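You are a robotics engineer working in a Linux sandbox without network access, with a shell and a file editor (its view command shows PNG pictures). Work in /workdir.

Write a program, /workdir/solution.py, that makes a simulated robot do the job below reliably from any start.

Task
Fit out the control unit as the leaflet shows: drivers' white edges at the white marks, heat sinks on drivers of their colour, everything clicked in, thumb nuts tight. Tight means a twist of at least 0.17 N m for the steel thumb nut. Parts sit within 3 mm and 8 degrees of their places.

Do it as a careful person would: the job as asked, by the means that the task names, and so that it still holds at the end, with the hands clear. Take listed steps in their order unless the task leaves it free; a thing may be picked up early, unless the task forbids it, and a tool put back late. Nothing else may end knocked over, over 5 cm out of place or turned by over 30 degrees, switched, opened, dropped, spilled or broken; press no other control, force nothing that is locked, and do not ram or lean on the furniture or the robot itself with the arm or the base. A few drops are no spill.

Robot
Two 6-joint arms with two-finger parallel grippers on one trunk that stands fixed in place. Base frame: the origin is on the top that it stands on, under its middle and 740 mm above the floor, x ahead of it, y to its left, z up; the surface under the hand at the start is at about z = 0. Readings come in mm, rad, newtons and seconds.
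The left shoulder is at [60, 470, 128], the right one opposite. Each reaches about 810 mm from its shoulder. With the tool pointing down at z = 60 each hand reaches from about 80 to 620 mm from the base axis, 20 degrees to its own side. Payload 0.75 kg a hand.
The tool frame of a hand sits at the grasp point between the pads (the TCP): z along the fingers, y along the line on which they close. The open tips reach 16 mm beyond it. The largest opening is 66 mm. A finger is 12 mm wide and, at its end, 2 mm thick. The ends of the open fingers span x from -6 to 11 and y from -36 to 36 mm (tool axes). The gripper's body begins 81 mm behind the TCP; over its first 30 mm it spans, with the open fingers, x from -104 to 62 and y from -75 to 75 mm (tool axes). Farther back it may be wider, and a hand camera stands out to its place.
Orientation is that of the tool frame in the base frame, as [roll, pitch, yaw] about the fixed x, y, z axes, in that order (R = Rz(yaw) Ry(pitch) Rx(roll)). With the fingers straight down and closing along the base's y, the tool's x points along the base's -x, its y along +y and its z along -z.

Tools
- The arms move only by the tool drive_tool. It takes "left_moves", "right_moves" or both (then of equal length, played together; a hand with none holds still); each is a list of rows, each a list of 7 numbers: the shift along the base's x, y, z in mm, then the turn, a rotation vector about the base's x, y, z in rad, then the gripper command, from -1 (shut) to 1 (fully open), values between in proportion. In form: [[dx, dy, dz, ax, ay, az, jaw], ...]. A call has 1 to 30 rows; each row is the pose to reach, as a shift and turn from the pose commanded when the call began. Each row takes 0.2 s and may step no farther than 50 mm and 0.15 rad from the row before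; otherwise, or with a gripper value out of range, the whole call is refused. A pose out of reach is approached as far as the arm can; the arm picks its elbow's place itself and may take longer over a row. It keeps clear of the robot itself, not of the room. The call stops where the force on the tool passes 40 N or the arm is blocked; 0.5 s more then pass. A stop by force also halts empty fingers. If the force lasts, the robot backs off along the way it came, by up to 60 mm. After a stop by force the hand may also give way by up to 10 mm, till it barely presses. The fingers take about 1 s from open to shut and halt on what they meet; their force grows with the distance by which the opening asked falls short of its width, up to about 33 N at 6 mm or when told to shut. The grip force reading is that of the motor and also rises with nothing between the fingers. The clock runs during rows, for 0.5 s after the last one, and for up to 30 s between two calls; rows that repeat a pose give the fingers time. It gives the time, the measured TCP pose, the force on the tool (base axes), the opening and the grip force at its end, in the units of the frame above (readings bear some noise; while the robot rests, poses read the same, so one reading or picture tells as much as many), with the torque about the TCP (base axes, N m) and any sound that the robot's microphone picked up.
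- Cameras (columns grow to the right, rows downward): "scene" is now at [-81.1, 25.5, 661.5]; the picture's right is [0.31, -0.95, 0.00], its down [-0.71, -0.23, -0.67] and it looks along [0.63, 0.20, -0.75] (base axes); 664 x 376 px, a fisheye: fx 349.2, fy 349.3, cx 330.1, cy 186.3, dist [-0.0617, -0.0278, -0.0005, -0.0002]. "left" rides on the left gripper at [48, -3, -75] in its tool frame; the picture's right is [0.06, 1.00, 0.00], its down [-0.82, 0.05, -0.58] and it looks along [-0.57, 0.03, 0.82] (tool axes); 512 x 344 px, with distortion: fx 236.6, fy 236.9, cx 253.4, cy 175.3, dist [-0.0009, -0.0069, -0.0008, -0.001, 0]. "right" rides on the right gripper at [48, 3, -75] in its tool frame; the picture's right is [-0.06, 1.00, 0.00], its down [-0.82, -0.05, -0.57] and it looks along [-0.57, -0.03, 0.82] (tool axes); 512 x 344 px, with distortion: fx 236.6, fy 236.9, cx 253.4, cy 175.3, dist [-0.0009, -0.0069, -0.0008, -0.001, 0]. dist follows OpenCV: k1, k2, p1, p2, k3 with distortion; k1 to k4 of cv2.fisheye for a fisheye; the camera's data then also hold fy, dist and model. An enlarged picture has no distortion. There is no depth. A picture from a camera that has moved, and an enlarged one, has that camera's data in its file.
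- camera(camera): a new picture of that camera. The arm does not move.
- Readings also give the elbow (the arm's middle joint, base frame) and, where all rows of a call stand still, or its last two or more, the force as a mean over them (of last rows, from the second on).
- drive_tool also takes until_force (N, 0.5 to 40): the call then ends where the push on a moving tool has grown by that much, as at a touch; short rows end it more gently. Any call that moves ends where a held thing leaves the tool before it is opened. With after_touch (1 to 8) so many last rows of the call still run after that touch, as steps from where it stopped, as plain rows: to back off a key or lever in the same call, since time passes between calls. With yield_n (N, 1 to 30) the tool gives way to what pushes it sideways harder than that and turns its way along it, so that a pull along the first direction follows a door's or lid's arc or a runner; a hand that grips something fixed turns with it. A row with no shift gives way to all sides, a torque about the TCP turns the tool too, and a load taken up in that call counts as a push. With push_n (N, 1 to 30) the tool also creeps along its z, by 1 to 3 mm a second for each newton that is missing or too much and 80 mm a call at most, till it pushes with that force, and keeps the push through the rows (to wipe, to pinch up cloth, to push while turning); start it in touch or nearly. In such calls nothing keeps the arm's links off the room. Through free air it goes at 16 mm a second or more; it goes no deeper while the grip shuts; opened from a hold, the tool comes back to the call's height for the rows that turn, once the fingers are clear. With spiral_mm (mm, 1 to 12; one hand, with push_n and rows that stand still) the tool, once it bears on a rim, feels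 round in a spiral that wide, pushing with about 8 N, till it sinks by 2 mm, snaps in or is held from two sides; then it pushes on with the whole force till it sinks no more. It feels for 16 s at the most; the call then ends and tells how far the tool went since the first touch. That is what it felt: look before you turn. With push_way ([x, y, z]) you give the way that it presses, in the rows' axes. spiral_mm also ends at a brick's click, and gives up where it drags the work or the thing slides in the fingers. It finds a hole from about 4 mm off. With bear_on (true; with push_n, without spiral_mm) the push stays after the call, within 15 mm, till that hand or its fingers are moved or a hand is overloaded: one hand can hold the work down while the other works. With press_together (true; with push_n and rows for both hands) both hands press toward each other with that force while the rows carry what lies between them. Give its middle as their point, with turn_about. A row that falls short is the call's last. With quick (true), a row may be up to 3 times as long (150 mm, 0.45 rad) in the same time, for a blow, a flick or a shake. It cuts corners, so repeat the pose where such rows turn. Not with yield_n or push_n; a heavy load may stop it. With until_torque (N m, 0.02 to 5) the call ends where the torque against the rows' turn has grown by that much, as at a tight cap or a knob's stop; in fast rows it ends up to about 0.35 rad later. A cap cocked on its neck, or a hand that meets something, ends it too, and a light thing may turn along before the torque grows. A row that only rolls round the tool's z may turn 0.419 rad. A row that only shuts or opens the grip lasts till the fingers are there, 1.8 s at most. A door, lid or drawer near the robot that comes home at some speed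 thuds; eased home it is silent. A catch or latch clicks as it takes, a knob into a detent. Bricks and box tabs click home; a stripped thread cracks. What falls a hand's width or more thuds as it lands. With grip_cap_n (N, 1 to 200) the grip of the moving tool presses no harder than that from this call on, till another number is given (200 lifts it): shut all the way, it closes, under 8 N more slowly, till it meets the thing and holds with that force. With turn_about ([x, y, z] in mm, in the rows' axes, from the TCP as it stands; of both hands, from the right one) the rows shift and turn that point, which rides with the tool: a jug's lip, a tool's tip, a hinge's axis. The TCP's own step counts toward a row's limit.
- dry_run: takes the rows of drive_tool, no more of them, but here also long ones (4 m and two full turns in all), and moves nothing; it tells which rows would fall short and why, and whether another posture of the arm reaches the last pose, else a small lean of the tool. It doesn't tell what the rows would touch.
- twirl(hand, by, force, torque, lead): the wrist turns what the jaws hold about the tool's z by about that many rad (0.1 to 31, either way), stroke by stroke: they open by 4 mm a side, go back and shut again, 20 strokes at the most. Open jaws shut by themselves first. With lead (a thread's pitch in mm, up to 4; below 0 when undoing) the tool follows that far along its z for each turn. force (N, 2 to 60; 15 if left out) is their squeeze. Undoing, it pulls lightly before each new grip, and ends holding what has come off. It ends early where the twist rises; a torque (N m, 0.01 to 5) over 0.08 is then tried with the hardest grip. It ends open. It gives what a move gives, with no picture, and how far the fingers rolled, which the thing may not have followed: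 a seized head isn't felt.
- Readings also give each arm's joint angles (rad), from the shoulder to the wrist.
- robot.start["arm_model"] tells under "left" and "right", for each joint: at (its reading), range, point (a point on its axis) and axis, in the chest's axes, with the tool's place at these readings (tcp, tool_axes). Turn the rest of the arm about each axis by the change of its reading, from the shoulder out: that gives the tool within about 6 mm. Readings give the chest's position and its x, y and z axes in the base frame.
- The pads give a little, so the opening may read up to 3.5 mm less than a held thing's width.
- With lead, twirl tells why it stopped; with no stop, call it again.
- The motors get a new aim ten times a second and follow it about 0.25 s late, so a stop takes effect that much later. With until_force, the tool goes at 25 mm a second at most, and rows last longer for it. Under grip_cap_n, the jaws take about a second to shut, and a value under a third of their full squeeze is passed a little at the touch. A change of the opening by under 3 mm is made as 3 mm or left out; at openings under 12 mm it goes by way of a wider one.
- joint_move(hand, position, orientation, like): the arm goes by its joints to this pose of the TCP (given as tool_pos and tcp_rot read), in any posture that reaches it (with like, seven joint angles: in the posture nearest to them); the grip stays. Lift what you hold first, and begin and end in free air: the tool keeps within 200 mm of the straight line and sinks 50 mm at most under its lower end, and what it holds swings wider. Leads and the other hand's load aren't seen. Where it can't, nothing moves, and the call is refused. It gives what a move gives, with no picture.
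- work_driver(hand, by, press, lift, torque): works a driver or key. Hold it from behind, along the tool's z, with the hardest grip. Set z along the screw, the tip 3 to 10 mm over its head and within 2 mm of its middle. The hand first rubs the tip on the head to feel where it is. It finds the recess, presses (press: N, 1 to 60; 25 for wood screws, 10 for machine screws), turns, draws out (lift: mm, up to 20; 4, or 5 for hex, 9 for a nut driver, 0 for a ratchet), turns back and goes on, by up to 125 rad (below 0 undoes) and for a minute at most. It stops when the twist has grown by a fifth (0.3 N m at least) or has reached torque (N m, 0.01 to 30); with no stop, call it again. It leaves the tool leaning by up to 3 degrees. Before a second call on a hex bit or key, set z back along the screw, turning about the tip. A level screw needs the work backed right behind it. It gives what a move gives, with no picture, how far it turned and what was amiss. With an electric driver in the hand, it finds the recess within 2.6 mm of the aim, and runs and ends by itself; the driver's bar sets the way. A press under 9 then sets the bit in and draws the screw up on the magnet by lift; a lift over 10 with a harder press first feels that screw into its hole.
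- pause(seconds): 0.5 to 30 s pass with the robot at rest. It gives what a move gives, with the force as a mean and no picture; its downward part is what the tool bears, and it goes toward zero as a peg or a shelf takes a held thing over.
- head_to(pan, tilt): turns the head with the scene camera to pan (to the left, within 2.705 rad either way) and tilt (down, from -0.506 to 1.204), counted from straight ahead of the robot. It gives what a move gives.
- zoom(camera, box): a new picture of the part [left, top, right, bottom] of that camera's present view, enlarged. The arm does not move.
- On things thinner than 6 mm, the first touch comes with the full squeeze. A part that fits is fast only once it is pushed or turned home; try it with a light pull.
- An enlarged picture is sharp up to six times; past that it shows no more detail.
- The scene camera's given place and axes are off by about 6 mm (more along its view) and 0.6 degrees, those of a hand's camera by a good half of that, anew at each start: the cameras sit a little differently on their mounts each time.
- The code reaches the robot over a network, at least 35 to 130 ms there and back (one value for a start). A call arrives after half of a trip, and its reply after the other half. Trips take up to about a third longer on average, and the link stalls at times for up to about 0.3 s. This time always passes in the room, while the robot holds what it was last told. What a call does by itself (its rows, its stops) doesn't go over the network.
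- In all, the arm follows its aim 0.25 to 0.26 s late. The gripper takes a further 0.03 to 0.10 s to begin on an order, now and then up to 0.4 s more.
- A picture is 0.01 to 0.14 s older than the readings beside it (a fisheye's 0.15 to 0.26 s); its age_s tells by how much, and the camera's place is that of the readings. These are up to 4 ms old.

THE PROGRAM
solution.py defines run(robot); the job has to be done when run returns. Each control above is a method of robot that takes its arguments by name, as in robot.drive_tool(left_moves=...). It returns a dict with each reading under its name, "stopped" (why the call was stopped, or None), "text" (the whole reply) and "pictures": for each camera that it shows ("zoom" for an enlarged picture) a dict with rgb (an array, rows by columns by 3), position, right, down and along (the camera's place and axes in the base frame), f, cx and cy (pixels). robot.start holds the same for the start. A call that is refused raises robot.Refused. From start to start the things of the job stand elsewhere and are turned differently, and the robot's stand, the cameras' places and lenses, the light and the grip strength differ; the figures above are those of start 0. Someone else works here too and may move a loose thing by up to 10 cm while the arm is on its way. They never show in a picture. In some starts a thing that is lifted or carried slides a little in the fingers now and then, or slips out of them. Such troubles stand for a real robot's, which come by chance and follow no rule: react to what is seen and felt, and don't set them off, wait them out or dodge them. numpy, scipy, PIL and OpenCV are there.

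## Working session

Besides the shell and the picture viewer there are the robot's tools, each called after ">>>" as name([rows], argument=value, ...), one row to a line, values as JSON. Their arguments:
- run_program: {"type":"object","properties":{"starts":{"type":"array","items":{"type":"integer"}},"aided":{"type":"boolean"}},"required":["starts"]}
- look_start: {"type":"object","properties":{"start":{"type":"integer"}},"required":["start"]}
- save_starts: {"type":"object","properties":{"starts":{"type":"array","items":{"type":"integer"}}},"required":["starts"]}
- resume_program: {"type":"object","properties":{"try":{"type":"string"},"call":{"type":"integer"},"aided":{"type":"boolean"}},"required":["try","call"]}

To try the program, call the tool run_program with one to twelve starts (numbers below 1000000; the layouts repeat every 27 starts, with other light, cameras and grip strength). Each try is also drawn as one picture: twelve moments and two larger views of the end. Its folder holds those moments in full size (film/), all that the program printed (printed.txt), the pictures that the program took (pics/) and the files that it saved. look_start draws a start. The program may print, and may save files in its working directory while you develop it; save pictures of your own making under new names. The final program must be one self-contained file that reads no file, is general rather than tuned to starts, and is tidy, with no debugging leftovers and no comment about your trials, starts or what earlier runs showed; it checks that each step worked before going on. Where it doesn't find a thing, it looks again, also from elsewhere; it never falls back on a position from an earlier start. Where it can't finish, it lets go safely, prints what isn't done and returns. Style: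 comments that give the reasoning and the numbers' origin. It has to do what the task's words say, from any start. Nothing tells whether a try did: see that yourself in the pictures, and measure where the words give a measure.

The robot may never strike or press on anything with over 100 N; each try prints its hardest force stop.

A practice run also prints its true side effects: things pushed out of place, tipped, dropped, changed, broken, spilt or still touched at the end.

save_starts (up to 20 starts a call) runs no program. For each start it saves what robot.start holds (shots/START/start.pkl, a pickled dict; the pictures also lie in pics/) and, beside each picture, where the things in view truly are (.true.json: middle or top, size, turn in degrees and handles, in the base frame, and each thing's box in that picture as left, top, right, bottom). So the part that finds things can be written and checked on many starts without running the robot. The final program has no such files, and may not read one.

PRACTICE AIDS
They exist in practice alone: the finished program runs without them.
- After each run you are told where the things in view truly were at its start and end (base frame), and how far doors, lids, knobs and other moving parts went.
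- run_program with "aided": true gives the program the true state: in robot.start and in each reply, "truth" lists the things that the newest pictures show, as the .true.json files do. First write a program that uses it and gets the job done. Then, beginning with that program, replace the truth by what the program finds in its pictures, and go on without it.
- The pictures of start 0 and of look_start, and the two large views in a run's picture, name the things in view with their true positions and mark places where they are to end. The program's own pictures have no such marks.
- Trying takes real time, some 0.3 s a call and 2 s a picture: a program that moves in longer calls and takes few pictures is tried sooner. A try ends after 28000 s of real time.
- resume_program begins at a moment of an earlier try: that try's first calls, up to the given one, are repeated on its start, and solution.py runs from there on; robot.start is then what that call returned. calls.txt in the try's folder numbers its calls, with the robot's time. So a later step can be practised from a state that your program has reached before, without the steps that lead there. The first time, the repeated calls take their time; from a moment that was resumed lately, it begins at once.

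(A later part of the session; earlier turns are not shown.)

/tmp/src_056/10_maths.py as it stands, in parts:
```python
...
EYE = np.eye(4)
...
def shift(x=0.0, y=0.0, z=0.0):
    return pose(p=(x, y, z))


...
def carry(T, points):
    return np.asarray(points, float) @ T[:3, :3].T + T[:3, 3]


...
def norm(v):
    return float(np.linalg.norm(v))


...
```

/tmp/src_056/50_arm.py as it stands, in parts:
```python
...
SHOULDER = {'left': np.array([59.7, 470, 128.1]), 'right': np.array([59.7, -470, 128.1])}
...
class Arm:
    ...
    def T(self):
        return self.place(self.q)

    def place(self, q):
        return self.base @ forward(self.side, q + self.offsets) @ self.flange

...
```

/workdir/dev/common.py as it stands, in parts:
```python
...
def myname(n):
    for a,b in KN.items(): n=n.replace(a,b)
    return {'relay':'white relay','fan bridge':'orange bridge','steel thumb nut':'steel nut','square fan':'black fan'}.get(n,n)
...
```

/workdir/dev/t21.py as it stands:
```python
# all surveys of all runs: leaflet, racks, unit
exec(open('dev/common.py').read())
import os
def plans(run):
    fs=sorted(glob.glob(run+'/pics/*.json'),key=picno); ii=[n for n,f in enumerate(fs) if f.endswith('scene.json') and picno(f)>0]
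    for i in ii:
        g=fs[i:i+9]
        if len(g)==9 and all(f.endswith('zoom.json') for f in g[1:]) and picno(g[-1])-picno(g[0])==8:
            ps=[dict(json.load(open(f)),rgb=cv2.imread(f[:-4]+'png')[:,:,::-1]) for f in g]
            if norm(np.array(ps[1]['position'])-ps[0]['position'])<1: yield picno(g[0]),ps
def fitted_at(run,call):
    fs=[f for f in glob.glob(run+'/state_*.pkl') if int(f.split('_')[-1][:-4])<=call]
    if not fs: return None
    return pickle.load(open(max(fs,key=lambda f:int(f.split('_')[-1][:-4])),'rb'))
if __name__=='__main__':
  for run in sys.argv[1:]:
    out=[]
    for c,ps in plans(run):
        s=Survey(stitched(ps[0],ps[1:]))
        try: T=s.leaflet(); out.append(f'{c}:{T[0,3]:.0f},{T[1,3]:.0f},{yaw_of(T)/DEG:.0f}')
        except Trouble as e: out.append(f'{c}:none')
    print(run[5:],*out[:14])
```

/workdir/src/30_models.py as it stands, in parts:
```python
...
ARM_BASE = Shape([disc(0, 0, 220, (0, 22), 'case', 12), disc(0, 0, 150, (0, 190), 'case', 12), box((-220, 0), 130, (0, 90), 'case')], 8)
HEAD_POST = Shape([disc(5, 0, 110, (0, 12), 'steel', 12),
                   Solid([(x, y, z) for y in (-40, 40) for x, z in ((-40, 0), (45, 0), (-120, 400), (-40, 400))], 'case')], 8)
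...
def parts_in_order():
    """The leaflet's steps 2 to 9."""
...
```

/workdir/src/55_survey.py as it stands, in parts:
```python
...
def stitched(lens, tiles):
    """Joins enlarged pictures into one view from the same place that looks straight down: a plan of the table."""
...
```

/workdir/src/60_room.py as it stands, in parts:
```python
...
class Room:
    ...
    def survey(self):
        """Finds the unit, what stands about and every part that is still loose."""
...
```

```bash
cd /workdir; sed -n 1,330p src/70_skills.py
```

```text
# ------------------------------------------------------------------ seeing, taking and fitting a part

GOOD = 0.45     # least share of its edges that a thing must show to count as seen; true fits show 0.6 to 0.9
NUT_OPENING = 32
NUT_TWIST = 0.17 + 0.025 + 0.03     # N m: the task's twist, the roll joint's own friction and the reading's noise


class Watcher(Planner):
    """Looks at things from close by, with the hands' cameras."""

    def near(self, point, distance, but=None):
        return [(shape, T) for shape, T in self.bodies(but) if shape.distance(carry(inv(T), [point]))[0] < distance]

    def see_loose(self, arm, part, spread, place=None):
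        """Finds a loose part within so many mm of where it is thought to be, or of that place."""
        middle = carry(part.T, part.shape.middle) if place is None else place
        view, hand = arm.look(middle, part.shape.radius + spread + 4), arm.bodies()
        for shape, T in self.racks.items():
            if spread > 15 and nearest(middle[None], [(shape, T)]) < 40:
                others = [(p.shape, p.T) for p in self.parts if p.T is not None]
                level = flat(*T[:2, 3], yaw_of(T))
                found = fit(view, shape, level, stiffness([6, 6, 1.5, 0.3, 0.3, 2], level[:3, :3]), 6, others + hand, hand)
                log('  rack', found.score, found.count, gap(T, found.T))
                if found.score > GOOD and found.count > 60:
                    self.racks[shape] = found.T
        known, spot = self.near(middle, 100 + spread, but=part), spot_under(middle, self.unit)
        propped = nearest(middle[None], known, 200) < part.shape.radius + max(spread - 20, 5)
        best, standing = None, [(UNIT, self.unit), *self.seated(), *self.racks.items()]
        for guesses in ([part.T], part.usual_poses(spot), part.any_poses(spot))[spread > 15:]:
            if best and best.score > (0.68 if propped else 0.55):
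                break
            sigmas = [4, 4, 4, 12, 12, 12] if propped or best else [4, 4, 1.5, *[0.1 if part.kind == 'nut' else 1] * 2, 10]
            found = locate(view, part.shape, guesses, spread, sigmas, known, hand, tries=4 + len(guesses) // 50, edges=propped)
            for _ in range(2):
                found.T = fit(view, part.shape, found.T, stiffness(sigmas, found.T[:3, :3]), 1.0, known + hand, hand).T
            still = fit(view, part.shape, found.T, stiffness([0.1] * 6), 0.1, known + hand, hand)
            # A few edges can fit by chance. Nothing hovers, or lies inside the table or another thing, pins aside.
            points = carry(found.T, part.shape.edge_at)
            body, borne = points[part.shape.edge_at[:, 2] >= 0], min(points[:, 2].min(), nearest(points, standing)) < 9
            found.score = still.score * (still.count > 70 and borne and min(body[:, 2].min() + 3, nearest(body, standing)) > -4.5)
            found.worth = found.score + 0.2 * np.clip(found.share, 0, 1) * (found.score > 0)
            log('  see', part.name, len(guesses), found.score, found.share, carry(found.T, part.shape.middle), 'moved', carry(found.T, part.shape.middle) - middle,
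                'tilt', np.arccos(np.abs(found.T[2, :3]).max()) / DEG)
            if best is None or found.worth > best.worth + 0.04:
                best = found
        # A lamp's glare can wash its colours out, so less is asked of a part that shows just where it was seen before.
        T = best.T if part.T is None else part.turned_like(best.T, part.T)
        expected = part.T is not None and norm(carry(T, part.shape.middle) - middle) < 7 and norm(gap(part.T, T)[3:]) < 20 * DEG
        if best.worth < GOOD + (-0.07 if expected else 0.04) or best.share < (-0.05 if expected or best.score > 0.55 else 0.08):
            part.missed.append(middle)
            return False
        part.T = T
        return True

    def look_from(self, place, distance, number):
        """Takes a free hand to where it sees a place from that distance; another number gives another side."""
        for arm in sorted(self.arms, key=lambda arm: norm(place - SHOULDER[arm.side])):
            postures = [] if arm.held else self.viewpoints(arm, place, distance, 3)
            if postures:
                self.park(self.other(arm))
                arm.open_to(66)
                self.travel(arm, postures[number % len(postures)])
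                arm.follow([arm.aim] * 3)
                return arm
        return None

    def inspect(self, part, place, spread=25):
        """Goes and looks for the part within so many mm of a place."""
        place = spot_under(place, self.unit) + [0, 0, 8]
        arm = self.look_from(place, 140 + part.shape.radius + spread, part.misses(place))
        return arm is not None and self.see_loose(arm, part, spread, place)

    def glance(self, part, place):
        """The spots within 120 mm of a place where something unknown has the part's colours."""
        arm = self.look_from(place, 280, len(part.missed) // 8)
        if arm is None:
            return []
        known = self.near(place, 300, but=part) + arm.bodies()
        spots = Patch(arm.look(place, 125), place, 60, 60, known, 7, False).spots(part.paints)
        log('  glance', place, spots)
        return [spot for spot in spots if nearest(spot[None], [(LEAFLET, self.leaflet), *self.fixed[-1:]]) > 5]

    def search(self, part):
        """Looks for a part that the scene camera has missed: where there are hints of it, then where the arms and the
        unit stand in that camera's way, on the unit and the racks, and at last all over the table."""
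        def suspects():
            yield from (hint for hint in part.hints if part.misses(hint) < 2)
            for place in places:
                yield from (spot for spot in self.glance(part, place) if part.misses(spot) < 3)
            yield from (carry(T, (x, 0, 0)) for T in self.racks.values() for x in range(-100, 101, 40))

        part.T, last = None, part.hints[0] if part.hints else np.zeros(3)
        middle = self.unit[:3, 3]
        places = [place * [1, 1, 0] + [100, 0.3 * place[1], 0] for place in SHOULDER.values()]
        places += [middle + 130 * unit(middle), middle + PCB_TOP * UP] + [T[:3, 3] for T in self.racks.values()]
        places += sorted((np.array([x, y, 0.0]) for x in (30, 200, 370, 540) for y in range(-595, 596, 170)), key=lambda place: norm(place - last))
        if not any(self.inspect(part, place) for place in suspects()):
            raise Trouble(f'the {part.name} is nowhere to be seen')

    def see_held(self, arm, view=None):
        """Finds how the part sits between the fingers. It may have slid along the pads and turned about the line between them."""
        part, T, hand = arm.held, arm.T, arm.bodies()[:1]
        view = view or arm.look(carry(T @ arm.grip, part.shape.corners), 10)
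        expected, known = T @ arm.taken, self.near(T[:3, 3], 150) + hand
        if part.kind == 'nut':
            # Its knurls blur its size, so the picture only tells its direction. On the tool's axis, that gives its depth.
            found = best_fit(view, part.shape, [expected @ shift(z=z) for z in (0, -2, 2, -4, 4)],
                             stiffness([0.05, 0.05, 3, 0.1, 0.1, 0.1]), 1.5, known, hand)
            log('  held nut', found.score, found.count, gap(expected, found.T))
            if found.score < 0.25:
                arm.grasp = arm.grasp._replace(cost=CARRY_ONLY)
            arm.grip = inv(T) @ found.T
            return
        prior = stiffness([1.5, 0.7, 0.8, 1.5, 3, 1.5], arm.taken[:3, :3])

        def turned(angle):
            return T @ shift(*TIP) @ pose(ry(angle * DEG)) @ shift(*-TIP) @ arm.taken

        # Seen from one side, a pose that is turned and nearer fits almost as well as the true one. So each look
        # starts afresh from the grip as it was taken, and another grip has to fit clearly better.
        best = fit(view, part.shape, expected, prior, 1.2, known, hand)
        log('  held', part.name, best.score, best.count, gap(inv(arm.taken), inv(best.T) @ T) / [1, 1, 1, DEG, DEG, DEG], 'opening', arm.opening)
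        before = fit(view, part.shape, T @ arm.grip, stiffness([0.03] * 6), 0.1, known, hand)
        log('   before', before.score)
        if arm.grip is not arm.taken and before.score > best.score - 0.03:
            best = before
        if best.score < 0.6:
            fits = [fit(view, part.shape, turned(a), prior / 4, 2.5, known, hand, expected) for a in (0, -7, 7)]
            fits.append(locate(view, part.shape, [turned(a) for a in range(-40, 41, 8)], 8, [3, 3, 3, 6, 6, 6], known, hand, level=False))
            again = max((fit(view, part.shape, found.T, prior, 1.0, known, hand) for found in fits), key=lambda f: f.score)
            log('  held again', again.score, again.count, gap(inv(arm.taken), inv(again.T) @ T) / [1, 1, 1, DEG, DEG, DEG])
            if again.score > max(best.score + 0.15, 0.5) and again.count > 0.6 * best.count:
                best = again
                arm.hold(part, arm.grasp, part.turned_like(inv(T) @ best.T, arm.taken))
        arm.grip = part.turned_like(inv(T) @ best.T, arm.taken) if best.score > 0.25 else arm.taken

    def see_unit(self, arm, view):
        """Finds the unit from the piece of it in the view. It is light, and may have slid by some mm under a push."""
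        def level(T):
            return flat(*T[:2, 3], yaw_of(T))

        hand = arm.bodies()
        found = fit(view, UNIT, self.unit, stiffness([3, 3, 0.7, 0.2, 0.2, 1]), 2.5, self.seated() + hand, hand, level(self.unit), 1000)
        if found.score < 0.55:
            for step_xy in itertools.product((0, -5, 5, -10, 10), repeat=2):
                self.unit, before = shift(*step_xy) @ self.unit, self.unit
                again = fit(view, UNIT, self.unit, stiffness([8, 8, 0.7, 0.2, 0.2, 3]), 3.5, self.seated() + hand, hand, level(self.unit))
                found, self.unit = max(found, again, key=lambda f: f.score - 0.05 * (f is again)), before
        log('  unit', found.score, found.count, gap(self.unit, found.T) / [1, 1, 1, DEG, DEG, DEG], 'z', found.T[2, 3])
        if found.score < 0.38:
            raise Lost('the unit is not where it was')
        self.unit = found.T

    def see_seated(self, arm, part):
        """The pose of a part that was let go of in its seat, or None if it isn't near there."""
        view = arm.look(carry(self.unit @ part.seat, part.shape.corners), 20)
        self.see_unit(arm, view)
        seat, hand = self.unit @ part.seat, arm.bodies()
        lean = min(5 * DEG, 3 / part.shape.radius)
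        starts = [EYE] + [shift(z=1) @ pose(R(side * lean)) for R in (rx, ry) for side in SIDES]
        starts += [] if part.clicked else [shift(z=2.5), shift(z=part.rim)]
        found = best_fit(view, part.shape, [seat @ start for start in starts], stiffness([1, 1, 0.6 if part.clicked else 1.5, 3, 3, 3]),
                         1.5, [(UNIT, self.unit), *self.seated(part), *hand], hand)
        log('  seated', part.name, found.score, found.count, gap(seat, found.T) / [1, 1, 1, DEG, DEG, DEG])
        return found.T if found.score > 0.4 else None

    def nut_height(self, arm, part):
        """How far above the bridge a nut stands on its stud."""
        view = arm.look(carry(self.unit @ part.seat, (0, 0, NUT_TOP)), 45)
        self.see_unit(arm, view)
        seat, hand = self.unit @ part.seat, arm.bodies()
        found = max((fit(view, part.shape, seat @ shift(z=height), stiffness([0.2, 0.2, 3, 0.1, 0.1, 0.1]), 1.5,
                         [(UNIT, self.unit), *self.seated(part), *hand], hand) for height in (0, 3, 6)), key=lambda f: f.score)
        log('  nut height', found.score, gap(seat, found.T))
        if found.score < 0.2:
            part.seated = False
            raise Lost(f'the {part.name} is not on its stud')
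        return gap(seat, found.T)[2]


class Worker(Watcher):
    """Handles the parts."""

    def close_on(self, arm, part, T, grasp, look):
        """Brings the open fingers round the part at T and shuts them. look() gives its pose from close by."""
        # The tips stop 6 mm short of the part's nearest corner for the last look.
        short = TIP[2] - carry(inv(grasp.T), part.shape.corners[np.linalg.norm(part.shape.corners - grasp.T[:3, 3], axis=1) < 50])[:, 2].min(initial=0) + 6
        for _ in range(3):
            way = (T @ grasp.T)[:3, 2]
            arm.settle(pulled_back(T @ grasp.T, short), way)
            T = look()
            miss = gap(arm.T @ shift(*TIP), pulled_back(T @ grasp.T, short) @ shift(*TIP))
            if norm(miss[:2]) < 3.0 and norm(miss[3:5]) < 4 * DEG and abs(miss[5]) < 6 * DEG:
                break
        target, opening = T @ grasp.T, arm.opening

        def to_go():
            return (carry(target, TIP) - carry(arm.T, TIP)) @ way

        arm.trim(target, way, TIP, 15, 0.7)
        for spare in (3.0, 0.3):
            arm.steer(target, way, TIP, max(to_go() - spare, 0))
        if to_go() > 1.2:
            arm.steer(target, way, TIP, min(to_go(), 3))
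        arm.trim(target, way, TIP, 15, 1.3)
        log('  at part', gap(T @ grasp.T, arm.T) / [1, 1, 1, DEG, DEG, DEG], arm.reading('force'))
        if to_go() > 2.5:
            self.let_go(arm, opening, -way)
            raise Trouble(f'the fingers do not get round the {part.name}')
        arm.open_to(0)
        log('  shut', arm.opening, arm.reading('gripper_force'), gap(T @ grasp.T, arm.T) / [1, 1, 1, DEG, DEG, DEG])
        # The pads give by up to 3.5 mm.
        if not max(grasp.width - (4.5 if grasp.cost < ASIDE_ONLY else 12), 1.5) < arm.opening < grasp.width + 2:
            shut = arm.opening
            self.let_go(arm, opening, -way)
            raise Trouble(f'the fingers shut to {shut} mm on the {part.name}')
        arm.hold(part, grasp, inv(arm.T) @ T)

    def approach(self, option, part, dearer):
        """Goes to where the option begins and looks at the part. Tells whether it is still good, or at most that much dearer."""
        arm, grasp = option.arm, option.grasp
        part.T = option.T
        self.park(self.other(arm))
        arm.open_to(min(option.opening + 20, 66))
        self.travel(arm, arm.solve(arm.within_reach(pulled_back(part.T @ grasp.T, 45))))
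        arm.follow([arm.aim] * 2)
        if not self.see_loose(arm, part, 25):
            part.failures[arm.side, grasp.number] += 1
            raise Lost(f'the {part.name} is not where it was')
        again = self.options(arm, part, [part.T], [grasp], 8)
        return bool(again) and again[0].cost < option.cost + dearer and norm(gap(option.T, part.T)[3:]) < 20 * DEG

    def take(self, option, part):
        arm = option.arm

        def look():
            if not self.see_loose(arm, part, 4):
                raise Lost(f'the {part.name} is not where it was')
            return part.T

        part.failures[arm.side, option.grasp.number] += 1
        arm.open_to(option.opening)
        self.close_on(arm, part, part.T, option.grasp, look)
        if part.kind == 'nut' and option.grasp.cost < CARRY_ONLY:
            self.centre(arm)
        start = arm.T
        arm.glide([shift(z=z) @ start for z in (2, 5, 9, 15, 25)])
        part.failures[arm.side, option.grasp.number] -= 1
        self.see_held(arm)

    def roll_room(self, arm, angles, opening, bodies):
        """The least room that the hand has at these angles of its roll joint."""
        return min(min(self.clearance(arm, np.r_[arm.q[:5], angle], opening, bodies)) for angle in angles)

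    def centre(self, arm):
        """Grips a nut that stands on the table again, a quarter turn on. That pushes it onto the axis of the wrist."""
        part, bodies, start, depth = arm.held, self.bodies(), arm.aim, arm.grip[2, 3]
        turns = [turn for turn in (np.pi / 2, -np.pi / 2) if abs(start[5] + turn) < HIGHEST[5]]
        turn = max(turns, key=lambda turn: self.roll_room(arm, start[5] + np.linspace(0, turn, 7), NUT_OPENING, bodies))
        if self.roll_room(arm, start[5] + np.linspace(0, turn, 7), NUT_OPENING, bodies) < 0.5:
            arm.grasp = arm.grasp._replace(cost=CARRY_ONLY)
            return
        arm.open_to(NUT_OPENING)
        arm.roll_to(start[5] + turn)
        arm.open_to(0)
        arm.hold(part, arm.grasp, pose(arm.grip[:3, :3], (-arm.flange[0, 3], 0, depth)))

    def let_go(self, arm, opening, way):
        """Opens the fingers and draws them off along way."""
        arm.held = None
        arm.open_to(opening)
        start = arm.T
        arm.glide([shift(*way * d) @ start for d in (2, 5, 9, 15, 25, 40, 40)])
        arm.rested()

    def lay_down(self, option):
        arm, part = option.arm, option.arm.held

        def target(height):
            return shift(z=height) @ option.T @ inv(arm.grip)

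        def lowest():
            return min(carry(arm.T @ arm.grip, part.shape.corners)[:, 2].min(), carry(arm.T, hand_points(round(arm.opening))[0])[:, 2].min())

        self.park(self.other(arm))
        self.travel(arm, arm.solve(arm.within_reach(target(30))))
        arm.settle(target(10), -UP)
        self.see_held(arm)
        for spare in (3, 0):
            start = arm.T
            arm.glide([shift(z=-d * max(lowest() - spare, 0)) @ start for d in (0.5, 1)])
        part.T = part.resting(option.T[:3, :3], carry(arm.T @ arm.grip, part.shape.middle) * [1, 1, 0])
        self.let_go(arm, option.opening, UP)

    def hand_over(self, giver, meeting, option):
        """The other hand takes the part from the giver at the meeting pose, by the option's grasp."""
        part, taker, grasp = giver.held, option.arm, option.grasp
        error = EYE     # the two arms' calibrations differ by a little

        def look(spread):
            nonlocal error
            giver.check(self.link.last)
            expected = error @ giver.T @ giver.grip
            view, own = taker.look(carry(expected, part.shape.middle), part.shape.radius + spread + 8), taker.bodies()
            theirs, held = giver.bodies()
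            found = fit(view, theirs[0], error @ theirs[1], stiffness([spread] * 3 + [0.5] * 3), spread, [(part.shape, expected), *own], own)
            log('  giver', found.score, found.count, gap(error @ theirs[1], found.T) / [1, 1, 1, DEG, DEG, DEG])
            if found.score > 0.35:
                error = found.T @ inv(theirs[1])
            hands = [(theirs[0], error @ theirs[1]), *own]
            steps = itertools.product((0, -1.5, 1.5, -4, 4)[:3 if found.score > 0.35 and spread < 3 else 5], repeat=2)
            found = best_fit(view, part.shape, [shift(*view.T[:3, :2] @ s) @ error @ held[1] for s in steps],
                             stiffness([1, 1, 1, 1.5, 1.5, 1.5]), 1.5, hands, hands)
            log('  given', found.score, found.count, gap(error @ held[1], found.T) / [1, 1, 1, DEG, DEG, DEG])
            if found.score < 0.25:
                raise Trouble(f'the {taker.side} hand does not see the {part.name}')
            return found.T

        self.park(taker)
        self.travel(giver, giver.solve(meeting @ inv(giver.grip)))
        giver.follow([giver.aim] * 3)
        self.see_held(giver)
        taker.open_to(max(grasp.width + 12, 15))
        T = giver.T @ giver.grip
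        self.travel(taker, taker.solve(pulled_back(T @ grasp.T, 55)))
        taker.follow([taker.aim] * 2)
        self.close_on(taker, part, look(6), grasp, lambda: look(2))
        self.let_go(giver, giver.grasp.width + 12, -giver.T[:3, 2])
        taker.glide([pulled_back(taker.T, d) for d in (5, 15, 30)])
```

```bash
cd /workdir; sed -n 330,600p src/70_skills.py
```

```text
        taker.glide([pulled_back(taker.T, d) for d in (5, 15, 30)])
        self.see_held(taker)

    def line_up(self, arm, seat):
        """Brings the held part to where a dip takes it into the mouth of its seat, which is given in the unit's frame."""
        part, mouth = arm.held, max(arm.held.rim - 1, 0)

        def target(height):
            return self.unit @ shift(z=height) @ seat @ inv(arm.grip)

        def miss():
            q = arm.dipped(arm.q, arm.grip[:3, 3], carry(self.unit @ seat, (0, 0, mouth))[2])
            log('  miss', gap(self.unit @ shift(z=mouth) @ seat, arm.place(q) @ arm.grip) / [1, 1, 1, DEG, DEG, DEG], self.height(arm, seat) - part.rim)
            return gap(self.unit @ shift(z=mouth) @ seat, arm.place(q) @ arm.grip)

        self.park(self.other(arm))
        self.travel(arm, arm.solve(arm.within_reach(target(part.rim + 33))))
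        for turn in range(5):
            off = miss()
            if not turn or norm(off[:2]) > 3.5 or norm(off[3:5]) > (1 + 0.5 * turn) * DEG or self.height(arm, seat) < part.rim + 2:
                level = carry(self.unit @ seat, (0, 0, part.rim + 7))[2]
                arm.settle(arm.place(arm.dipped(arm.solve(target(mouth)), arm.grip[:3, 3], level)), -UP)
            arm.trim(target(mouth), -UP, arm.grip[:3, 3], part.shape.radius, 0.35 if turn else 1, self.height(arm, seat) - mouth)
            view = arm.look(carry(self.unit @ seat, [(0, 0, 0), (0, 0, part.rim + 20)]), part.shape.radius + 16)
            self.see_unit(arm, view)
            self.see_held(arm, view)
            if not self.still_fits(arm, seat):
                raise Trouble(f'the {part.name} has slid in the fingers')
            off = miss()
            if norm(off[:2]) + abs(off[5]) * part.shape.radius < 0.8 and norm(off[3:5]) < (1.5 + 0.5 * turn) * DEG:
                return

    def still_fits(self, arm, seat):
        """Whether the part can be set in as it is now held; the last 2.5 mm can be pressed afterwards."""
        height = arm.held.rim if arm.held.kind == 'nut' else 2.5
        return arm.grasp.cost < CARRY_ONLY and self.options(arm, arm.held, [self.unit @ shift(z=height) @ seat],
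                                                            [arm.grasp._replace(T=inv(arm.grip))], arm.held.rim + 5.5 - height)

    def press(self, arm, point, forces):
        """Presses down with that point of the tool, harder step by step, until something snaps."""
        heard = len(self.link.sounds)
        for force in forces:
            try:
                arm.follow([arm.q + SHOULDER_JOINT * friction(arm.q) + arm.leaning(-UP * force, carry(arm.T, point))] * 3)
            except Stopped:
                break
            log('    press', force, arm.reading('force'), carry(arm.T, TIP))
            if self.link.snapped(heard) or norm(arm.reading('force')) > 35:
                break

    def height(self, arm, seat):
        return gap(self.unit @ seat, arm.T @ arm.grip)[2]

    def feel_in(self, arm, seat):
        """Lowers the part past the rim of its seat. Where it bears on the rim, it is lifted and tried a little aside."""
        part, point, heard = arm.held, arm.grip[:3, 3], len(self.link.sounds)
        probes = [np.zeros(3)] + [1.5 * rz(k * np.pi / 3)[:, 0] for k in (0, 3, 1, 4, 2, 5)]
        # A nut's depth in the fingers is unsure, so a first touch beside the hole finds the stud's top.
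        probes, top = ([np.array([2.6, 0, 0])] + probes, -np.inf) if part.kind == 'nut' else (probes, part.rim)

        def below(level):
            log('  height', gap(self.unit @ seat, arm.T @ arm.grip) / [1, 1, 1, DEG, DEG, DEG], arm.reading('force'))
            return self.height(arm, seat) < level or self.link.snapped(heard)

        for k, probe in enumerate(probes):
            if k and norm(gap(self.unit @ seat, arm.T @ arm.grip)[3:5]) > 4 * DEG:
                break
            for _ in range(4):
                if k and self.height(arm, seat) < top + 1.5:
                    arm.dip(point, self.height(arm, seat) - top - 4, 0)
            if probe.any() or k:
                arm.trim(self.unit @ seat @ shift(*probe) @ shift(z=part.rim) @ inv(arm.grip), -UP, point, part.shape.radius, 0.3,
                         self.height(arm, seat) - part.rim)
            arm.dip(point, max(self.height(arm, seat) - part.rim, 0), 4)
            if not below(top - 1.8):
                arm.dip(point, 0, 6)
            if below(top - 1.8) or not part.rim:
                return
            touch = self.height(arm, seat)
            if top > -np.inf:
                arm.rock(point, 8)
                if below(touch - 1):
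                    return
            top = max(top, touch)
        self.give_up(arm)

    def give_up(self, arm):
        """After two such tries the part is laid down and taken anew."""
        arm.grasp = arm.grasp._replace(cost=arm.grasp.cost + CARRY_ONLY / 2)
        raise Trouble(f'the {arm.held.name} does not go in')

    def leave(self, arm, opening):
        """Lets go of a part in its seat."""
        arm.held.seated = True
        arm.relax()
        self.let_go(arm, opening, UP)

    def click_in(self, option, seat):
        arm, part, heard = option.arm, option.arm.held, len(self.link.sounds)
        point = arm.grip[:3, 3]

        def stalled():
            # The sockets' funnels end about 3 mm above the seat, and their catches are 2 mm above it.
            return part.rim and self.height(arm, seat) > 2.6 and not self.link.snapped(heard)

        try:
            self.feel_in(arm, seat)
            if stalled():
                arm.dip(point, 0, 8)
            # Pins bind in a funnel rather than slide down it; rocking walks them down.
            for force in (8, 10, 10, 12, 12, 14, 14):
                if stalled():
                    arm.rock(point, force)
                    log('  height', gap(self.unit @ seat, arm.T @ arm.grip) / [1, 1, 1, DEG, DEG, DEG], arm.reading('force'))
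            if not self.link.snapped(heard):
                self.press(arm, point, (8, 13, 18) if self.height(arm, seat) > 4 else (8, 13, 18, 22, 26, 30))
            if stalled():
                self.give_up(arm)
        except Trouble:
            if not self.link.snapped(heard):
                raise
        part.clicked = self.link.snapped(heard)
        log('  sounds', self.link.sounds[heard:])
        self.leave(arm, option.opening)
        self.finish(arm, part)

    def finish(self, arm, part):
        """Checks a part that was left in its seat, and presses it home if it has not clicked or is not level."""
        for turn in range(4):
            T = self.see_seated(arm, part)
            seat = self.unit @ part.seat
            off = gap(seat, seat if T is None else T)
            if part.clicked and T is not None and norm(off[:3]) < (2, 2.5, 3, 3)[turn] and norm(off[3:]) < (4.5, 6, 8, 8)[turn] * DEG:
                break
            pokes = [o for a in self.arms for o in self.options(a, part, [seat], pokes_of(part, off[3:]), 12)]
            if turn == 3 - part.clicked or not pokes or norm(off[:2]) > 2.5 or off[2] > max(part.rim - 1, 3.5):
                break
            arm = self.poke(part, min(pokes, key=lambda o: o.cost + 5 * (o.arm is not arm)), off[2])
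        # What has clicked holds fast: pulling at it would only drag the unit.
        part.fitted = part.clicked
        if not part.fitted:
            part.seated, part.T = False, seat if T is None else T
            raise Trouble(f'the {part.name} has not clicked in')

    def poke(self, part, option, height):
        """Presses down, with the shut fingertips, a part that stands so much too high."""
        arm, target = option.arm, shift(z=height) @ option.T @ option.grasp.T

        def drop():
            return (carry(arm.T, TIP) - carry(target, TIP))[2]

        self.park(self.other(arm))
        self.travel(arm, arm.solve(arm.within_reach(shift(z=30) @ target)))
        arm.open_to(0)
        arm.settle(shift(z=8) @ target, -UP)
        arm.trim(target, -UP, TIP, 5, 0.5, drop())
        heard = len(self.link.sounds)
        arm.dip(TIP, drop(), 5)
        self.press(arm, TIP, (8, 14) if part.clicked else (8, 14, 20, 26, 32))
        part.clicked |= self.link.snapped(heard)
        arm.relax()
        self.let_go(arm, 0, UP)
        arm.open_to(36)
        return arm

    def set_on_studs(self, option, seat):
        arm, part = option.arm, option.arm.held
        self.feel_in(arm, seat)
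        for _ in range(5):
            arm.steer(self.unit @ seat @ inv(arm.grip), -UP, arm.grip[:3, 3], np.clip(self.height(arm, seat) + 1, 0, 5))
            log('  height', gap(self.unit @ seat, arm.T @ arm.grip) / [1, 1, 1, DEG, DEG, DEG], arm.reading('force'))
        self.press(arm, arm.grip[:3, 3], (4, 8))
        self.leave(arm, option.opening)
        self.check_bridge(arm, part)

    def check_bridge(self, arm, part):
        T = self.see_seated(arm, part)
        seat = self.unit @ part.seat
        part.fitted = T is not None and np.abs(carry(inv(seat) @ T, part.shape.corners) - part.shape.corners).max() < 3
        if not part.fitted:
            part.seated, part.T = False, seat if T is None else T
            raise Trouble(f'the {part.name} has not gone down on the studs')

    def screw_on(self, option, seat):
        arm, part = option.arm, option.arm.held
        self.feel_in(arm, seat)
        arm.held, part.seated = None, True
        self.tighten(arm, part)

    def return_to(self, part):
        """Goes on with a part that was left in its seat when a mishap came in between."""
        options = self.fittings(part)
        if not options:
            raise Trouble(f'no hand reaches the {part.name}')
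        arm, seat = options[0].arm, inv(self.unit) @ options[0].T
        point, level = TIP * [0, 0, 1], carry(options[0].T, (0, 0, 6.5))[2]

        def target():
            return self.unit @ seat @ options[0].grasp.T

        self.park(self.other(arm))
        arm.open_to(NUT_OPENING + 6)
        self.travel(arm, arm.dipped(arm.solve(target()), point, level + 50))
        if part.kind != 'nut':
            arm.follow([arm.aim] * 2)
            return (self.check_bridge if part.kind == 'bridge' else self.finish)(arm, part)
        for height in (45, 20):
            arm.come_in(arm.place(arm.dipped(arm.solve(target()), point, level + height)), -UP)
            self.nut_height(arm, part)
        arm.trim(target(), -UP, point, 15, 0.7, carry(arm.T, point)[2] - level)
        arm.dip(point, carry(arm.T, point)[2] - level, 0)
        arm.open_to(0)
        self.tighten(arm, part)

    def tighten(self, arm, part):
        """Runs the nut down with the roll joint alone, while the other joints stay stuck where they are. Strokes of
        three quarters of a turn, or of one where there is no room, make each grip square to the last: so the
        fingers keep the hand centred. The pads slip at about 0.25 N m, and that is the twist the nut gets."""
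        def tips():
            return carry(inv(self.unit @ part.seat) @ arm.T, TIP)[2]

        def twist(angle, **options):
            return -arm.T[:3, 2] @ arm.roll_to(angle, **options)[f'{arm.side}_ft_torque']

        def tight():
            # The nut keeps the highest twist; two readings of it guard against their noise.
            return len(twists) > 1 and np.mean(sorted(twists)[-2:]) > NUT_TWIST

        opening, around = NUT_OPENING + 6, [(LEAFLET, self.leaflet), (HAND_BODY, self.other(arm).T)]
        strokes = [(-2.5, 1.5 * np.pi - 2.5)] + [(arm.q[5] + a, arm.q[5] + a + np.pi / 2) for a in np.linspace(-np.pi / 2, 0, 5)]
        first, last = max(strokes, key=lambda s: min(self.roll_room(arm, np.linspace(s[0], s[1] + 0.6, 20), opening, around), 6)
                          - 9 * (s[0] < -2.8 or s[1] > 2.3))
        twists = []
        arm.relax()
        # Its M6 thread goes 1 mm a turn and has 6 mm to go.
        for _ in range(round(9 * 2 * np.pi / (last - first))):
            if not arm.rests or not 19 < arm.opening < 26:
                break
            # Unless the hand leans on it, the nut draws the light unit up off the table or turns it.
            arm.dip(TIP, 0, 4, arm.aim)
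            try:
                twist(max(last, arm.aim[5]), until_torque=0.15)
            except Stopped as stop:
                if 'torque' not in str(stop):
                    raise
                arm.dip(TIP, 0, 5)
                while len(twists) < 3 or (len(twists) < 6 and not tight()):
                    twists.append(twist(arm.aim[5] + 0.1))
                log('  twists', np.array(twists), tips())
                break
            log('  stroke', tips(), carry(inv(self.unit @ part.seat) @ arm.T, [0, 0, 16])[:2], arm.q[5], arm.opening)
            arm.follow([np.where(SHOULDER_JOINT, arm.q, arm.aim)] * 2)
            arm.open_to(opening)
            # The tips go back up the nut's side, clear of the bridge. While the shoulder sticks, more is asked of it.
            extra = 0
            for _ in range(6):
                before = tips()
                if not 5 < before < 9.5:
                    arm.dip(TIP, before - 7 + np.copysign(extra, before - 7), 0, arm.aim)
                    extra = extra + 2 if abs(tips() - before) < 1 else 0
            arm.roll_to(first)
            arm.open_to(0)
        arm.relax()
        self.let_go(arm, opening, UP)
        part.fitted = self.nut_height(arm, part) < 2.5 and tight()
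```

```bash
cd /workdir; cat src/30_models.py | sed -n 100,208p; cat dev/harness.py | head -80; python -c "
import pickle
t=pickle.load(open('runs/057_start27/truth.pkl','rb')); print(len(t), t[0][0]); print(t[0][1][:3])"; cat shots/0/pics/*scene.true.json 2>/dev/null | head -c 600; ls shots shots/0
```

```text
FUSE_RACK = rack(237, [(x, 9, 22, 12.5, (0,), 2.5) for x in (-99.5, -61, -22.5)] + [(17.5, 16, 28, 11.5, (-3.2, 3.2), 2.5)]
                 + [(x, 14, 25, 13.5, (0,), 8.5) for x in (61, 102.5)])
# The leaflet is an A3 board that leans back by 30 degrees; its origin is the middle of its foot. Its ends are found
# less surely than its foot, so it is taken to be 15 mm longer at each.
LEAFLET = Shape([Solid([(x, y, z) for y in (-225, 225) for x, z in ((0, 0), (150, 257), (200, 0))], 'white')], 6)
ARM_BASE = Shape([disc(0, 0, 220, (0, 22), 'case', 12), disc(0, 0, 150, (0, 190), 'case', 12), box((-220, 0), 130, (0, 90), 'case')], 8)
HEAD_POST = Shape([disc(5, 0, 110, (0, 12), 'steel', 12),
                   Solid([(x, y, z) for y in (-40, 40) for x, z in ((-40, 0), (45, 0), (-120, 400), (-40, 400))], 'case')], 8)
LYING = ry(np.pi / 2)


class Part:
    """A part of the job. seat is its place in the unit's frame; T is where it is, None while that is unknown."""

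    def __init__(self, kind, colour, solids, seat, turns=2, lying=False):
        self.kind, self.colour, self.name = kind, colour, f'{colour} {kind}'
        self.shape, self.seat, self.lying = Shape(solids(colour), 1.0 if kind == 'bridge' else 0.5), seat, lying
        self.paints = [colour] + ['brass'] * (kind == 'relay')     # on a rack as white as it is, its pins give it away
        self.turns = turns      # so many turns about its z leave it looking the same
        self.T = None
        self.seated = self.clicked = self.fitted = False        # it was left in its seat; it snapped; it was checked there
        self.hints, self.missed = [], []            # places where it may be, and where it was looked for in vain
        self.failures = collections.Counter()       # by arm and grasp
        # At this height above its seat it first meets something: with its pins, or on the studs or the lugs.
        self.rim = {'bridge': STUD_TOP - POST_TOP, 'nut': STUD_TOP - POST_TOP - BRIDGE_TOP, 'fan': 4.2}.get(kind, -self.shape.low[2])

    def misses(self, place):
        return sum(norm((place - missed)[:2]) < 20 for missed in self.missed)

    def twins(self, T):
        return [T @ pose(rz(2 * np.pi * k / self.turns)) for k in range(self.turns)]

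    def turned_like(self, T, like):
        """The same thing as at T, described by the pose that is nearest to like."""
        M = T[:3, :3].T @ like[:3, :3]
        angle, period = np.arctan2(M[1, 0] - M[0, 1], M[0, 0] + M[1, 1]), 2 * np.pi / self.turns
        return T @ pose(rz(angle if self.kind == 'nut' else period * round(angle / period)))

    def resting(self, R, spot):
        """Its pose when it is turned by R and rests on the level of that spot, with its middle over it."""
        middle = R @ self.shape.middle
        return pose(R, (spot[0] - middle[0], spot[1] - middle[1], spot[2] - (self.shape.corners @ R[2]).min()))

    def usual_poses(self, spot):
        yaws = np.arange(0, 360 / (1 if self.lying else self.turns), 6 if self.kind == 'bridge' else 15) * DEG
        return [self.resting(rz(yaw) @ (LYING if self.lying else np.eye(3)), spot) for yaw in yaws]

    def any_poses(self, spot):
        """Rotations some 25 degrees apart."""
        ups = [(0, 0), (np.pi, 0)] + [(lean * DEG, a) for lean, n in ((25, 6), (55, 10), (90, 12), (135, 8))
                                      for a in np.arange(0, 2 * np.pi / self.turns - 0.01, 2 * np.pi / n)]
        return [self.resting(rz(yaw) @ ry(lean) @ rz(a), spot) for lean, a in ups for yaw in np.arange(0, 360, 24) * DEG]


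def spot_under(place, unit_pose):
    """The spot on the table, or on the unit's board, under a place."""
    on_unit = (np.abs(carry(inv(unit_pose), place)[:2]) < UNIT.high[:2]).all()
    return np.array([place[0], place[1], PCB_TOP * on_unit])


def parts_in_order():
    """The leaflet's steps 2 to 9."""
    on_driver, on_bridge = SOCKET_TOP['driver'] + CHIP_TOP, POST_TOP + BRIDGE_TOP
    return [
        *(Part('driver', c, driver_solids, shift(x, BACK_ROW, SOCKET_TOP['driver']), 1) for c, x in DRIVER_X.items()),
        *(Part('sink', c, sink_solids, shift(x, BACK_ROW + CHIP_Y, on_driver)) for c, x in DRIVER_X.items()),
        *(Part('fuse', c, fuse_solids, shift(x, FRONT_ROW, SOCKET_TOP['fuse']), lying=True) for c, x in FUSE_X.items()),
        Part('relay', 'white', relay_solids, shift(RELAY_X, FRONT_ROW, SOCKET_TOP['relay']), lying=True),
        *(Part('block', c, block_solids, shift(x, FRONT_ROW, SOCKET_TOP['block']), lying=True) for c, x in BLOCK_X.items()),
        Part('bridge', 'orange', bridge_solids, shift(0, BACK_ROW, POST_TOP)),
        *(Part('nut', 'steel', nut_solids, shift(side * POST_X, BACK_ROW, on_bridge), 12) for side in SIDES),
        Part('fan', 'black', fan_solids, shift(0, BACK_ROW, on_bridge), 4)]


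# ------------------------------------------------------------------ the hand, in its tool frame

TIP = np.array([3.3, 0.0, 16.0])        # the middle between the fingers' ends, which are 10 mm wide


def finger_solids(opening):
    """Each finger is an A-frame. From its end, the inner face falls back by 0.10 mm a mm and the outer by 0.46."""
    solids = []
    for side in SIDES:
        def prism(*corners):
            return Solid([(x, side * (opening / 2 + y), z) for x, z in corners
                          for y in (0.103 * (16 - max(z, -34)), 1.8 + 0.455 * (16 - max(z, -34)))], 'finger')

        solids += [prism((3.3, 16), (8.3, 16), (17.9, -34), (8.2, -34), (2, -1.5)),
                   prism((3.3, 16), (-1.7, 16), (-20.1, -34), (-9.9, -34), (2, -1.5)),
                   prism((17.9, -34), (8.2, -34), (19, -58), (27, -60), (29, -52), (27, -46)),
                   prism((-20.1, -34), (-9.9, -34), (-18, -58), (-28, -58)), prism((-27, -56), (26, -56), (22, -70), (-22, -70))]
    return solids


@functools.cache
def fingers(opening):
    return Shape(finger_solids(opening), 0.7)


# Rail, camera, empty camera mount and wrist, each a little larger than it shows in pictures.
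HAND_BODY = Shape([box((-28, 30), 152, (-112, -68), 'black'), box((25, 64), 40, (-115, -64), 'black'),
                   box((-105, -20), 56, (-140, -80), 'black'), box(70, 84, (-235, -112), 'black')], 8)


@functools.cache
def hand_points(opening):
    """Points on the fingers, and on the rest of the hand."""
    on_fingers = fingers(2).edge_at[::5]
    return on_fingers + np.outer(np.sign(on_fingers[:, 1]), [0, opening / 2 - 1, 0]), HAND_BODY.edge_at

# ======== dev harness
import pickle, base64, time, traceback, zlib
np.set_printoptions(precision=2,suppress=True,linewidth=200)
LAST=[0]; LIMIT=[300]; CALLS=[0]; MOVES=[]; VIEWS=[]; ROOM=[None]
TROUBLES=[]
def log(*a):
    if a[0]=='TROUBLE': TROUBLES.append(a)
    print(f'[{CALLS[0]}]',*[np.round(x,2) if isinstance(x,(float,np.floating)) else x for x in a],flush=True)
class Counting:
    def __init__(s,r): s._r=r; s.start=r.start; s.Refused=r.Refused
    def __getattr__(s,n):
        f=getattr(s._r,n)
        def g(**k):
            CALLS[0]+=1; r=f(**k)
            if r.get('stopped'): log('STOPPED',n,r['stopped'][:130])
            t=r.get('text','') if n!='dry_run' else ''
            if CALLS[0]-LAST[0]>LIMIT[0]: raise SystemError('dev limit')
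            if r.get('heard'): log('HEARD',r['heard'])
            if 'short' in t: log('TEXT',[l[-110:] for l in t.split('\n') if 'short' in l])
            if r.get('truth'): TRUTH.update({t['name']:t for t in r['truth']})
            return r
        return g
TRUTH={}
_follow=Arm.follow
def follow(self,aims,**o):
    r=_follow(self,aims,**o); MOVES.append((CALLS[0],self.side,self.aim.copy(),self.q.copy(),self.lead.copy(),self.reading('force'),self.offsets)); return r
Arm.follow=follow
_look=Arm.look
def look(self,*a,**k):
    v=_look(self,*a,**k); v.call=CALLS[0]
    VIEWS.append(dict(call=CALLS[0],side=self.side,T=v.T,tool=self.T,opening=self.opening,tint=self.tint,held=self.held and ROOM[0].parts.index(self.held),grip=self.grip,unit=ROOM[0].unit,f=v.f,c=v.centre)); return v
Arm.look=look
SH={'fuse':FUSE_RACK,'driver':DRIVER_RACK}
def state(room):
    d={k:v for k,v in room.__dict__.items() if k not in('link','arms','parts','racks','fixed')}
    d['racks']={k:room.racks[v] for k,v in SH.items() if v in room.racks}
    d['parts']=[{k:v for k,v in p.__dict__.items() if k!='shape'} for p in room.parts]
    d['arms']=[dict({k:v for k,v in a.__dict__.items() if k not in('link','lens','held','grasp')},held=a.held and room.parts.index(a.held),
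                    grasp=getattr(a,'grasp',None) and tuple(a.grasp),lens={k:v for k,v in a.lens.items() if k!='rgb'}) for a in room.arms]
    d['call']=CALLS[0]; return d
def checkpoint(room,name=''):
    for t in TRUTH.values():
        if name and name.split()[0] in t['name']+' white black orange'*(t['name'] in('relay','square fan','fan bridge')) and name.split()[-1] in t['name']: log('TRUE',t['name'],carry(inv(room.unit),t['centre']),'yaw',round(wrap(t['yaw']*DEG-yaw_of(room.unit))/DEG),'tilt',t['tilt'])
    LAST[0]=CALLS[0]; pickle.dump(state(room),open(f'state_{CALLS[0]}.pkl','wb')); log('CHECKPOINT',name)
def truly(room,side,word):
    r=room.link.robot.camera(camera=side)
    for t in r.get('truth',[]):
        if (word in t['name'] and t['centre'][2]>30) or t['name']=='control unit': log('TRUE',t['name'],t['centre'],t['yaw'],'tilt',t['tilt'],t.get('foot_top_z'))
def restore(cls,robot,d):
    room=cls.__new__(cls); room.link=Link(robot); room.parts=parts_in_order(); LAST[0]=CALLS[0]=d['call']
    room.fixed=[(ARM_BASE, shift(*place[:2])) for place in SHOULDER.values()] + [(HEAD_POST, EYE)]
    room.__dict__.update({k:v for k,v in d.items() if k not in('arms','parts','racks','call')}); room.racks={SH[k]:v for k,v in d['racks'].items()}
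    for p,e in zip(room.parts,d['parts']): p.__dict__.update({k:v for k,v in e.items() if k not in("seat","rim")}); p.seated=p.seated or p.fitted; p.T=None if p.seated else p.T
    room.arms=[]
    for e in d['arms']:
        a=Arm.__new__(Arm); a.rests=0; a.bias=np.zeros(6); a.__dict__.update(e); a.link=room.link; a.lens=dict(e['lens'],rgb=np.zeros((344,512,3),'u1')); a.held=None if e['held'] is None else room.parts[e['held']]
        if e.get('grasp'): a.grasp=Grasp(*e['grasp'])
        room.arms.append(a)
    return room
def harness(robot,cls,body):
    robot=Counting(robot); t0=time.time()
    try:
        if STATE: room=ROOM[0]=restore(cls,robot,pickle.loads(base64.b64decode(STATE)))
        else:
            room=ROOM[0]=cls(robot); room.set_up(); room.link.do('pause',seconds=.5); checkpoint(room,'set up')
        body(room)
    except Exception: print("EXC",[l.strip() for l in traceback.format_exc().split("\n") if l.startswith("  File") or (l and l[0]!=" ")][-7:])
    pickle.dump(dict(moves=MOVES,views=VIEWS),open('dev.pkl','wb')); log('END real',time.time()-t0,'cpu',time.process_time(),'sim',room.link.last['t'])
113 1
[{'name': 'control unit', 'centre': [387.0, 133.0, 47.0], 'size': [210.0, 130.0, 94.0], 'yaw': -180.0, 'tilt': 0, 'foot_top_z': [0.0, 94.0]}, {'name': 'fan bridge', 'centre': [524.0, 370.0, 7.0], 'size': [212.0, 50.0, 13.0], 'yaw': 135.0, 'tilt': 0, 'foot_top_z': [0.0, 13.0]}, {'name': 'red motor driver', 'centre': [123.0, 327.0, 7.0], 'size': [18.0, 25.0, 13.0], 'yaw': -14.0, 'tilt': 0, 'foot_top_z': [0.0, 13.0]}]
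{"time_s": 0.0, "things": [{"name": "control unit", "centre": [387.0, 133.0, 47.0], "size": [210.0, 130.0, 94.0], "yaw": -180.0, "tilt": 0, "foot_top_z": [0.0, 94.0], "box": [307, 169, 386, 264]}, {"name": "fan bridge", "centre": [524.0, 370.0, 7.0], "size": [212.0, 50.0, 13.0], "yaw": 135.0, "tilt": 0, "foot_top_z": [0.0, 13.0], "box": [242, 146, 316, 179]}, {"name": "red motor driver", "centre": [123.0, 327.0, 7.0], "size": [18.0, 25.0, 13.0], "yaw": -14.0, "tilt": 0, "foot_top_z": [0.0, 13.0], "box": [219, 283, 232, 298]}, {"name": "green motor driver", "centre": [332.0, 444.0, 7.0], "size"shots:
0
1
10
11
12
13
14
15
16
17
18
19
2
3
4
5
6
7
8
9

shots/0:
pics
start.pkl
```

```bash
cd /workdir; cat dev/t10.py | head -20; cat > dev/t27.py <<'E'
# survey offline against the truth
exec(open('dev/t21.py').read().split("if __name__")[0])
def truth_of(run):
    n=int(run.split('start')[1])%27; tr={}
    for f in glob.glob(f'shots/{n}/pics/*.true.json'):
        for t in json.load(open(f))['things']: tr[t['name'],tuple(t['centre']) if 'nut' in t['name'] else 0]=t
    for r in glob.glob(f'runs/057_start{n+27}'):
        for c,l in pickle.load(open(r+'/truth.pkl','rb'))[:30]:
            for t in l or []: tr.setdefault((t['name'],tuple(t['centre']) if 'nut' in t['name'] else 0),t)
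    return list(tr.values())
class Off(Room):
    def __init__(s,plan):
        s.parts=parts_in_order(); s.unit=s.leaflet=None; s.racks={}; s.arms=[]; s.plan=plan
        s.fixed=[(ARM_BASE, shift(*place[:2])) for place in SHOULDER.values()] + [(HEAD_POST, EYE)]
    def plan_view(s): return s.plan
if __name__=='__main__':
  _log=log; log=lambda *a:None
  for run in sys.argv[1:]:
    c,ps=next(plans(run)); t0=time.process_time(); r=Off(stitched(ps[0],ps[1:]))
    try: r.survey()
    except Trouble as e: print(run,'TROUBLE',e); continue
    tr=truth_of(run); out=[]
    for p in r.parts:
        ts=[t for t in tr if myname(t['name'])==p.name]
        if not ts: out.append(f'{p.name}:notruth:{None if p.T is None else p.T[:2,3].round()}'); continue
        d=lambda X:min(norm(X[:2]-t['centre'][:2]) for t in ts)
        if p.T is None: out.append(f'{p.name}:MISS(hint {min([d(h) for h in p.hints],default=999):.0f}/{len(p.hints)})')
        elif d(carry(p.T,p.shape.middle))>14: out.append(f'{p.name}:OFF {d(carry(p.T,p.shape.middle)):.0f}(hint {min([d(h) for h in p.hints],default=999):.0f}/{len(p.hints)})')
    print(run[5:],f'{time.process_time()-t0:.0f}s',len(r.racks),*out,flush=True)
E
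(python dev/t27.py runs/057_start{27,28,29,30,31,32,33,34,35,36} > /tmp/a.txt 2>&1 &  python dev/t27.py runs/056_start{0,1,2,4,6,7,8,9} runs/050_start{12,13} > /tmp/b.txt 2>&1; wait); cat /tmp/a.txt /tmp/b.txt
```

```text
exec(open('/workdir/dev/common.py').read())
src=open('/workdir/dev/harness.py').read(); exec(src[src.index('SH='):src.index('def harness')]); CALLS=[0]; LAST=[0]
class FakeLink:
    def __init__(s,r): s.angles={k:np.array([0,-.5,1.8,0,1.5,0.]) for k in SHOULDER}; s.last={'left_gripper_width':30,'right_gripper_width':30}
Link=FakeLink; Arm.allowed=lambda s,T,spare:True
def offline(path): return restore(Job,None,pickle.load(open(path,'rb')))
if __name__=='__main__':
    room=offline('runs/020_start1/state_80.pkl')
    for k in (0,4,8,11,12,14,15,17):
        part=room.parts[k]; t=time.time(); fit_=[o for a in room.arms for o in room.fittings(a,part)]; line=f'{part.kind} {len(fit_)} {time.time()-t:.1f}s:'
        for name,R in (('up',np.eye(3)),('x',ry(np.pi/2)),('y',rx(np.pi/2)),('down',rx(np.pi))):
            t=time.time(); res=[room.route(part,part.resting(rz(yaw)@R,(130,y)),fit_) for yaw in (0,.8,1.6,2.4) for y in (-20,)]
            line+=f' {name} '+''.join('-' if r is None else 'd' if r[1] is None else 'h' for r in res)+f' {(time.time()-t)/4:.1f}s'
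        print(line,flush=True)
057_start27 11s 2 steel nut:OFF 217(hint 652/2) black fan:notruth:[ 259. -348.]
057_start28 12s 2 green sink:OFF 517(hint 5/2) white relay:OFF 160(hint 16/4) steel nut:OFF 64(hint 474/2) black fan:notruth:[ 350. -377.]
057_start29 12s 2 orange bridge:OFF 15(hint 999/0)
057_start30 11s 2 steel nut:notruth:[ 477. -177.] steel nut:notruth:[485. -89.] black fan:notruth:[ 500. -326.]
057_start31 12s 2 green sink:OFF 31(hint 535/2) steel nut:notruth:[ 440. -297.] steel nut:notruth:[ 337. -245.] black fan:notruth:[ 255. -136.]
057_start32 12s 2 black fan:notruth:[494. 183.]
057_start33 12s 2 steel nut:notruth:[ 291. -148.] steel nut:notruth:[ 206. -297.] black fan:notruth:[  96. -152.]
057_start34 11s 2 steel nut:OFF 124(hint 386/2) black fan:notruth:[ 342. -109.]
057_start35 11s 2 green driver:MISS(hint 999/0) blue driver:MISS(hint 1/1)
057_start36 11s 2 green driver:OFF 14(hint 999/0) blue driver:OFF 14(hint 999/0) purple driver:OFF 15(hint 999/0) red sink:OFF 16(hint 999/0) green sink:OFF 15(hint 999/0) blue sink:OFF 16(hint 999/0) purple sink:OFF 14(hint 999/0) red fuse:OFF 16(hint 999/0) blue fuse:OFF 15(hint 999/0) white relay:OFF 16(hint 447/4) orange block:OFF 15(hint 422/2) orange bridge:OFF 16(hint 999/0) steel nut:OFF 15(hint 488/2) steel nut:OFF 112(hint 488/2) black fan:notruth:[ 345. -266.]
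056_start0 11s 2 steel nut:OFF 224(hint 655/2) black fan:notruth:[ 257. -354.]
056_start1 13s 2 white relay:OFF 152(hint 11/4) steel nut:OFF 59(hint 370/2) black fan:notruth:[ 342. -383.]
056_start2 12s 2 green block:OFF 14(hint 999/0) steel nut:OFF 16(hint 734/2) steel nut:OFF 16(hint 734/2) black fan:OFF 14(hint 732/2)
056_start4 13s 2 green sink:OFF 38(hint 536/2) steel nut:notruth:[ 327. -240.] steel nut:notruth:[ 429. -292.] black fan:notruth:[ 247. -130.]
056_start6 12s 2 steel nut:notruth:[ 212. -291.] steel nut:notruth:[ 297. -143.] black fan:notruth:[ 101. -147.]
056_start7 11s 2 steel nut:OFF 128(hint 382/2) black fan:notruth:[ 346. -113.]
056_start8 12s 2 green driver:MISS(hint 999/0) blue driver:MISS(hint 11/1) purple driver:OFF 14(hint 999/0) red sink:OFF 16(hint 999/0) green sink:OFF 15(hint 999/0) blue sink:OFF 17(hint 203/1) purple sink:OFF 14(hint 999/0) blue fuse:OFF 14(hint 355/1) green block:OFF 14(hint 999/0) orange block:OFF 15(hint 999/0) orange bridge:OFF 15(hint 999/0) steel nut:OFF 15(hint 293/2) steel nut:OFF 14(hint 293/2) black fan:OFF 15(hint 425/2)
056_start9 11s 2 steel nut:OFF 113(hint 271/2) black fan:notruth:[ 344. -272.]
050_start12 11s 2 blue sink:notruth:[220. 423.] steel nut:OFF 79(hint 561/2) black fan:notruth:[ 340. -290.]
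050_start13 13s 2 yellow fuse:notruth:[ 230. -245.] steel nut:OFF 132(hint 851/2) black fan:notruth:[ 323. -150.]
```

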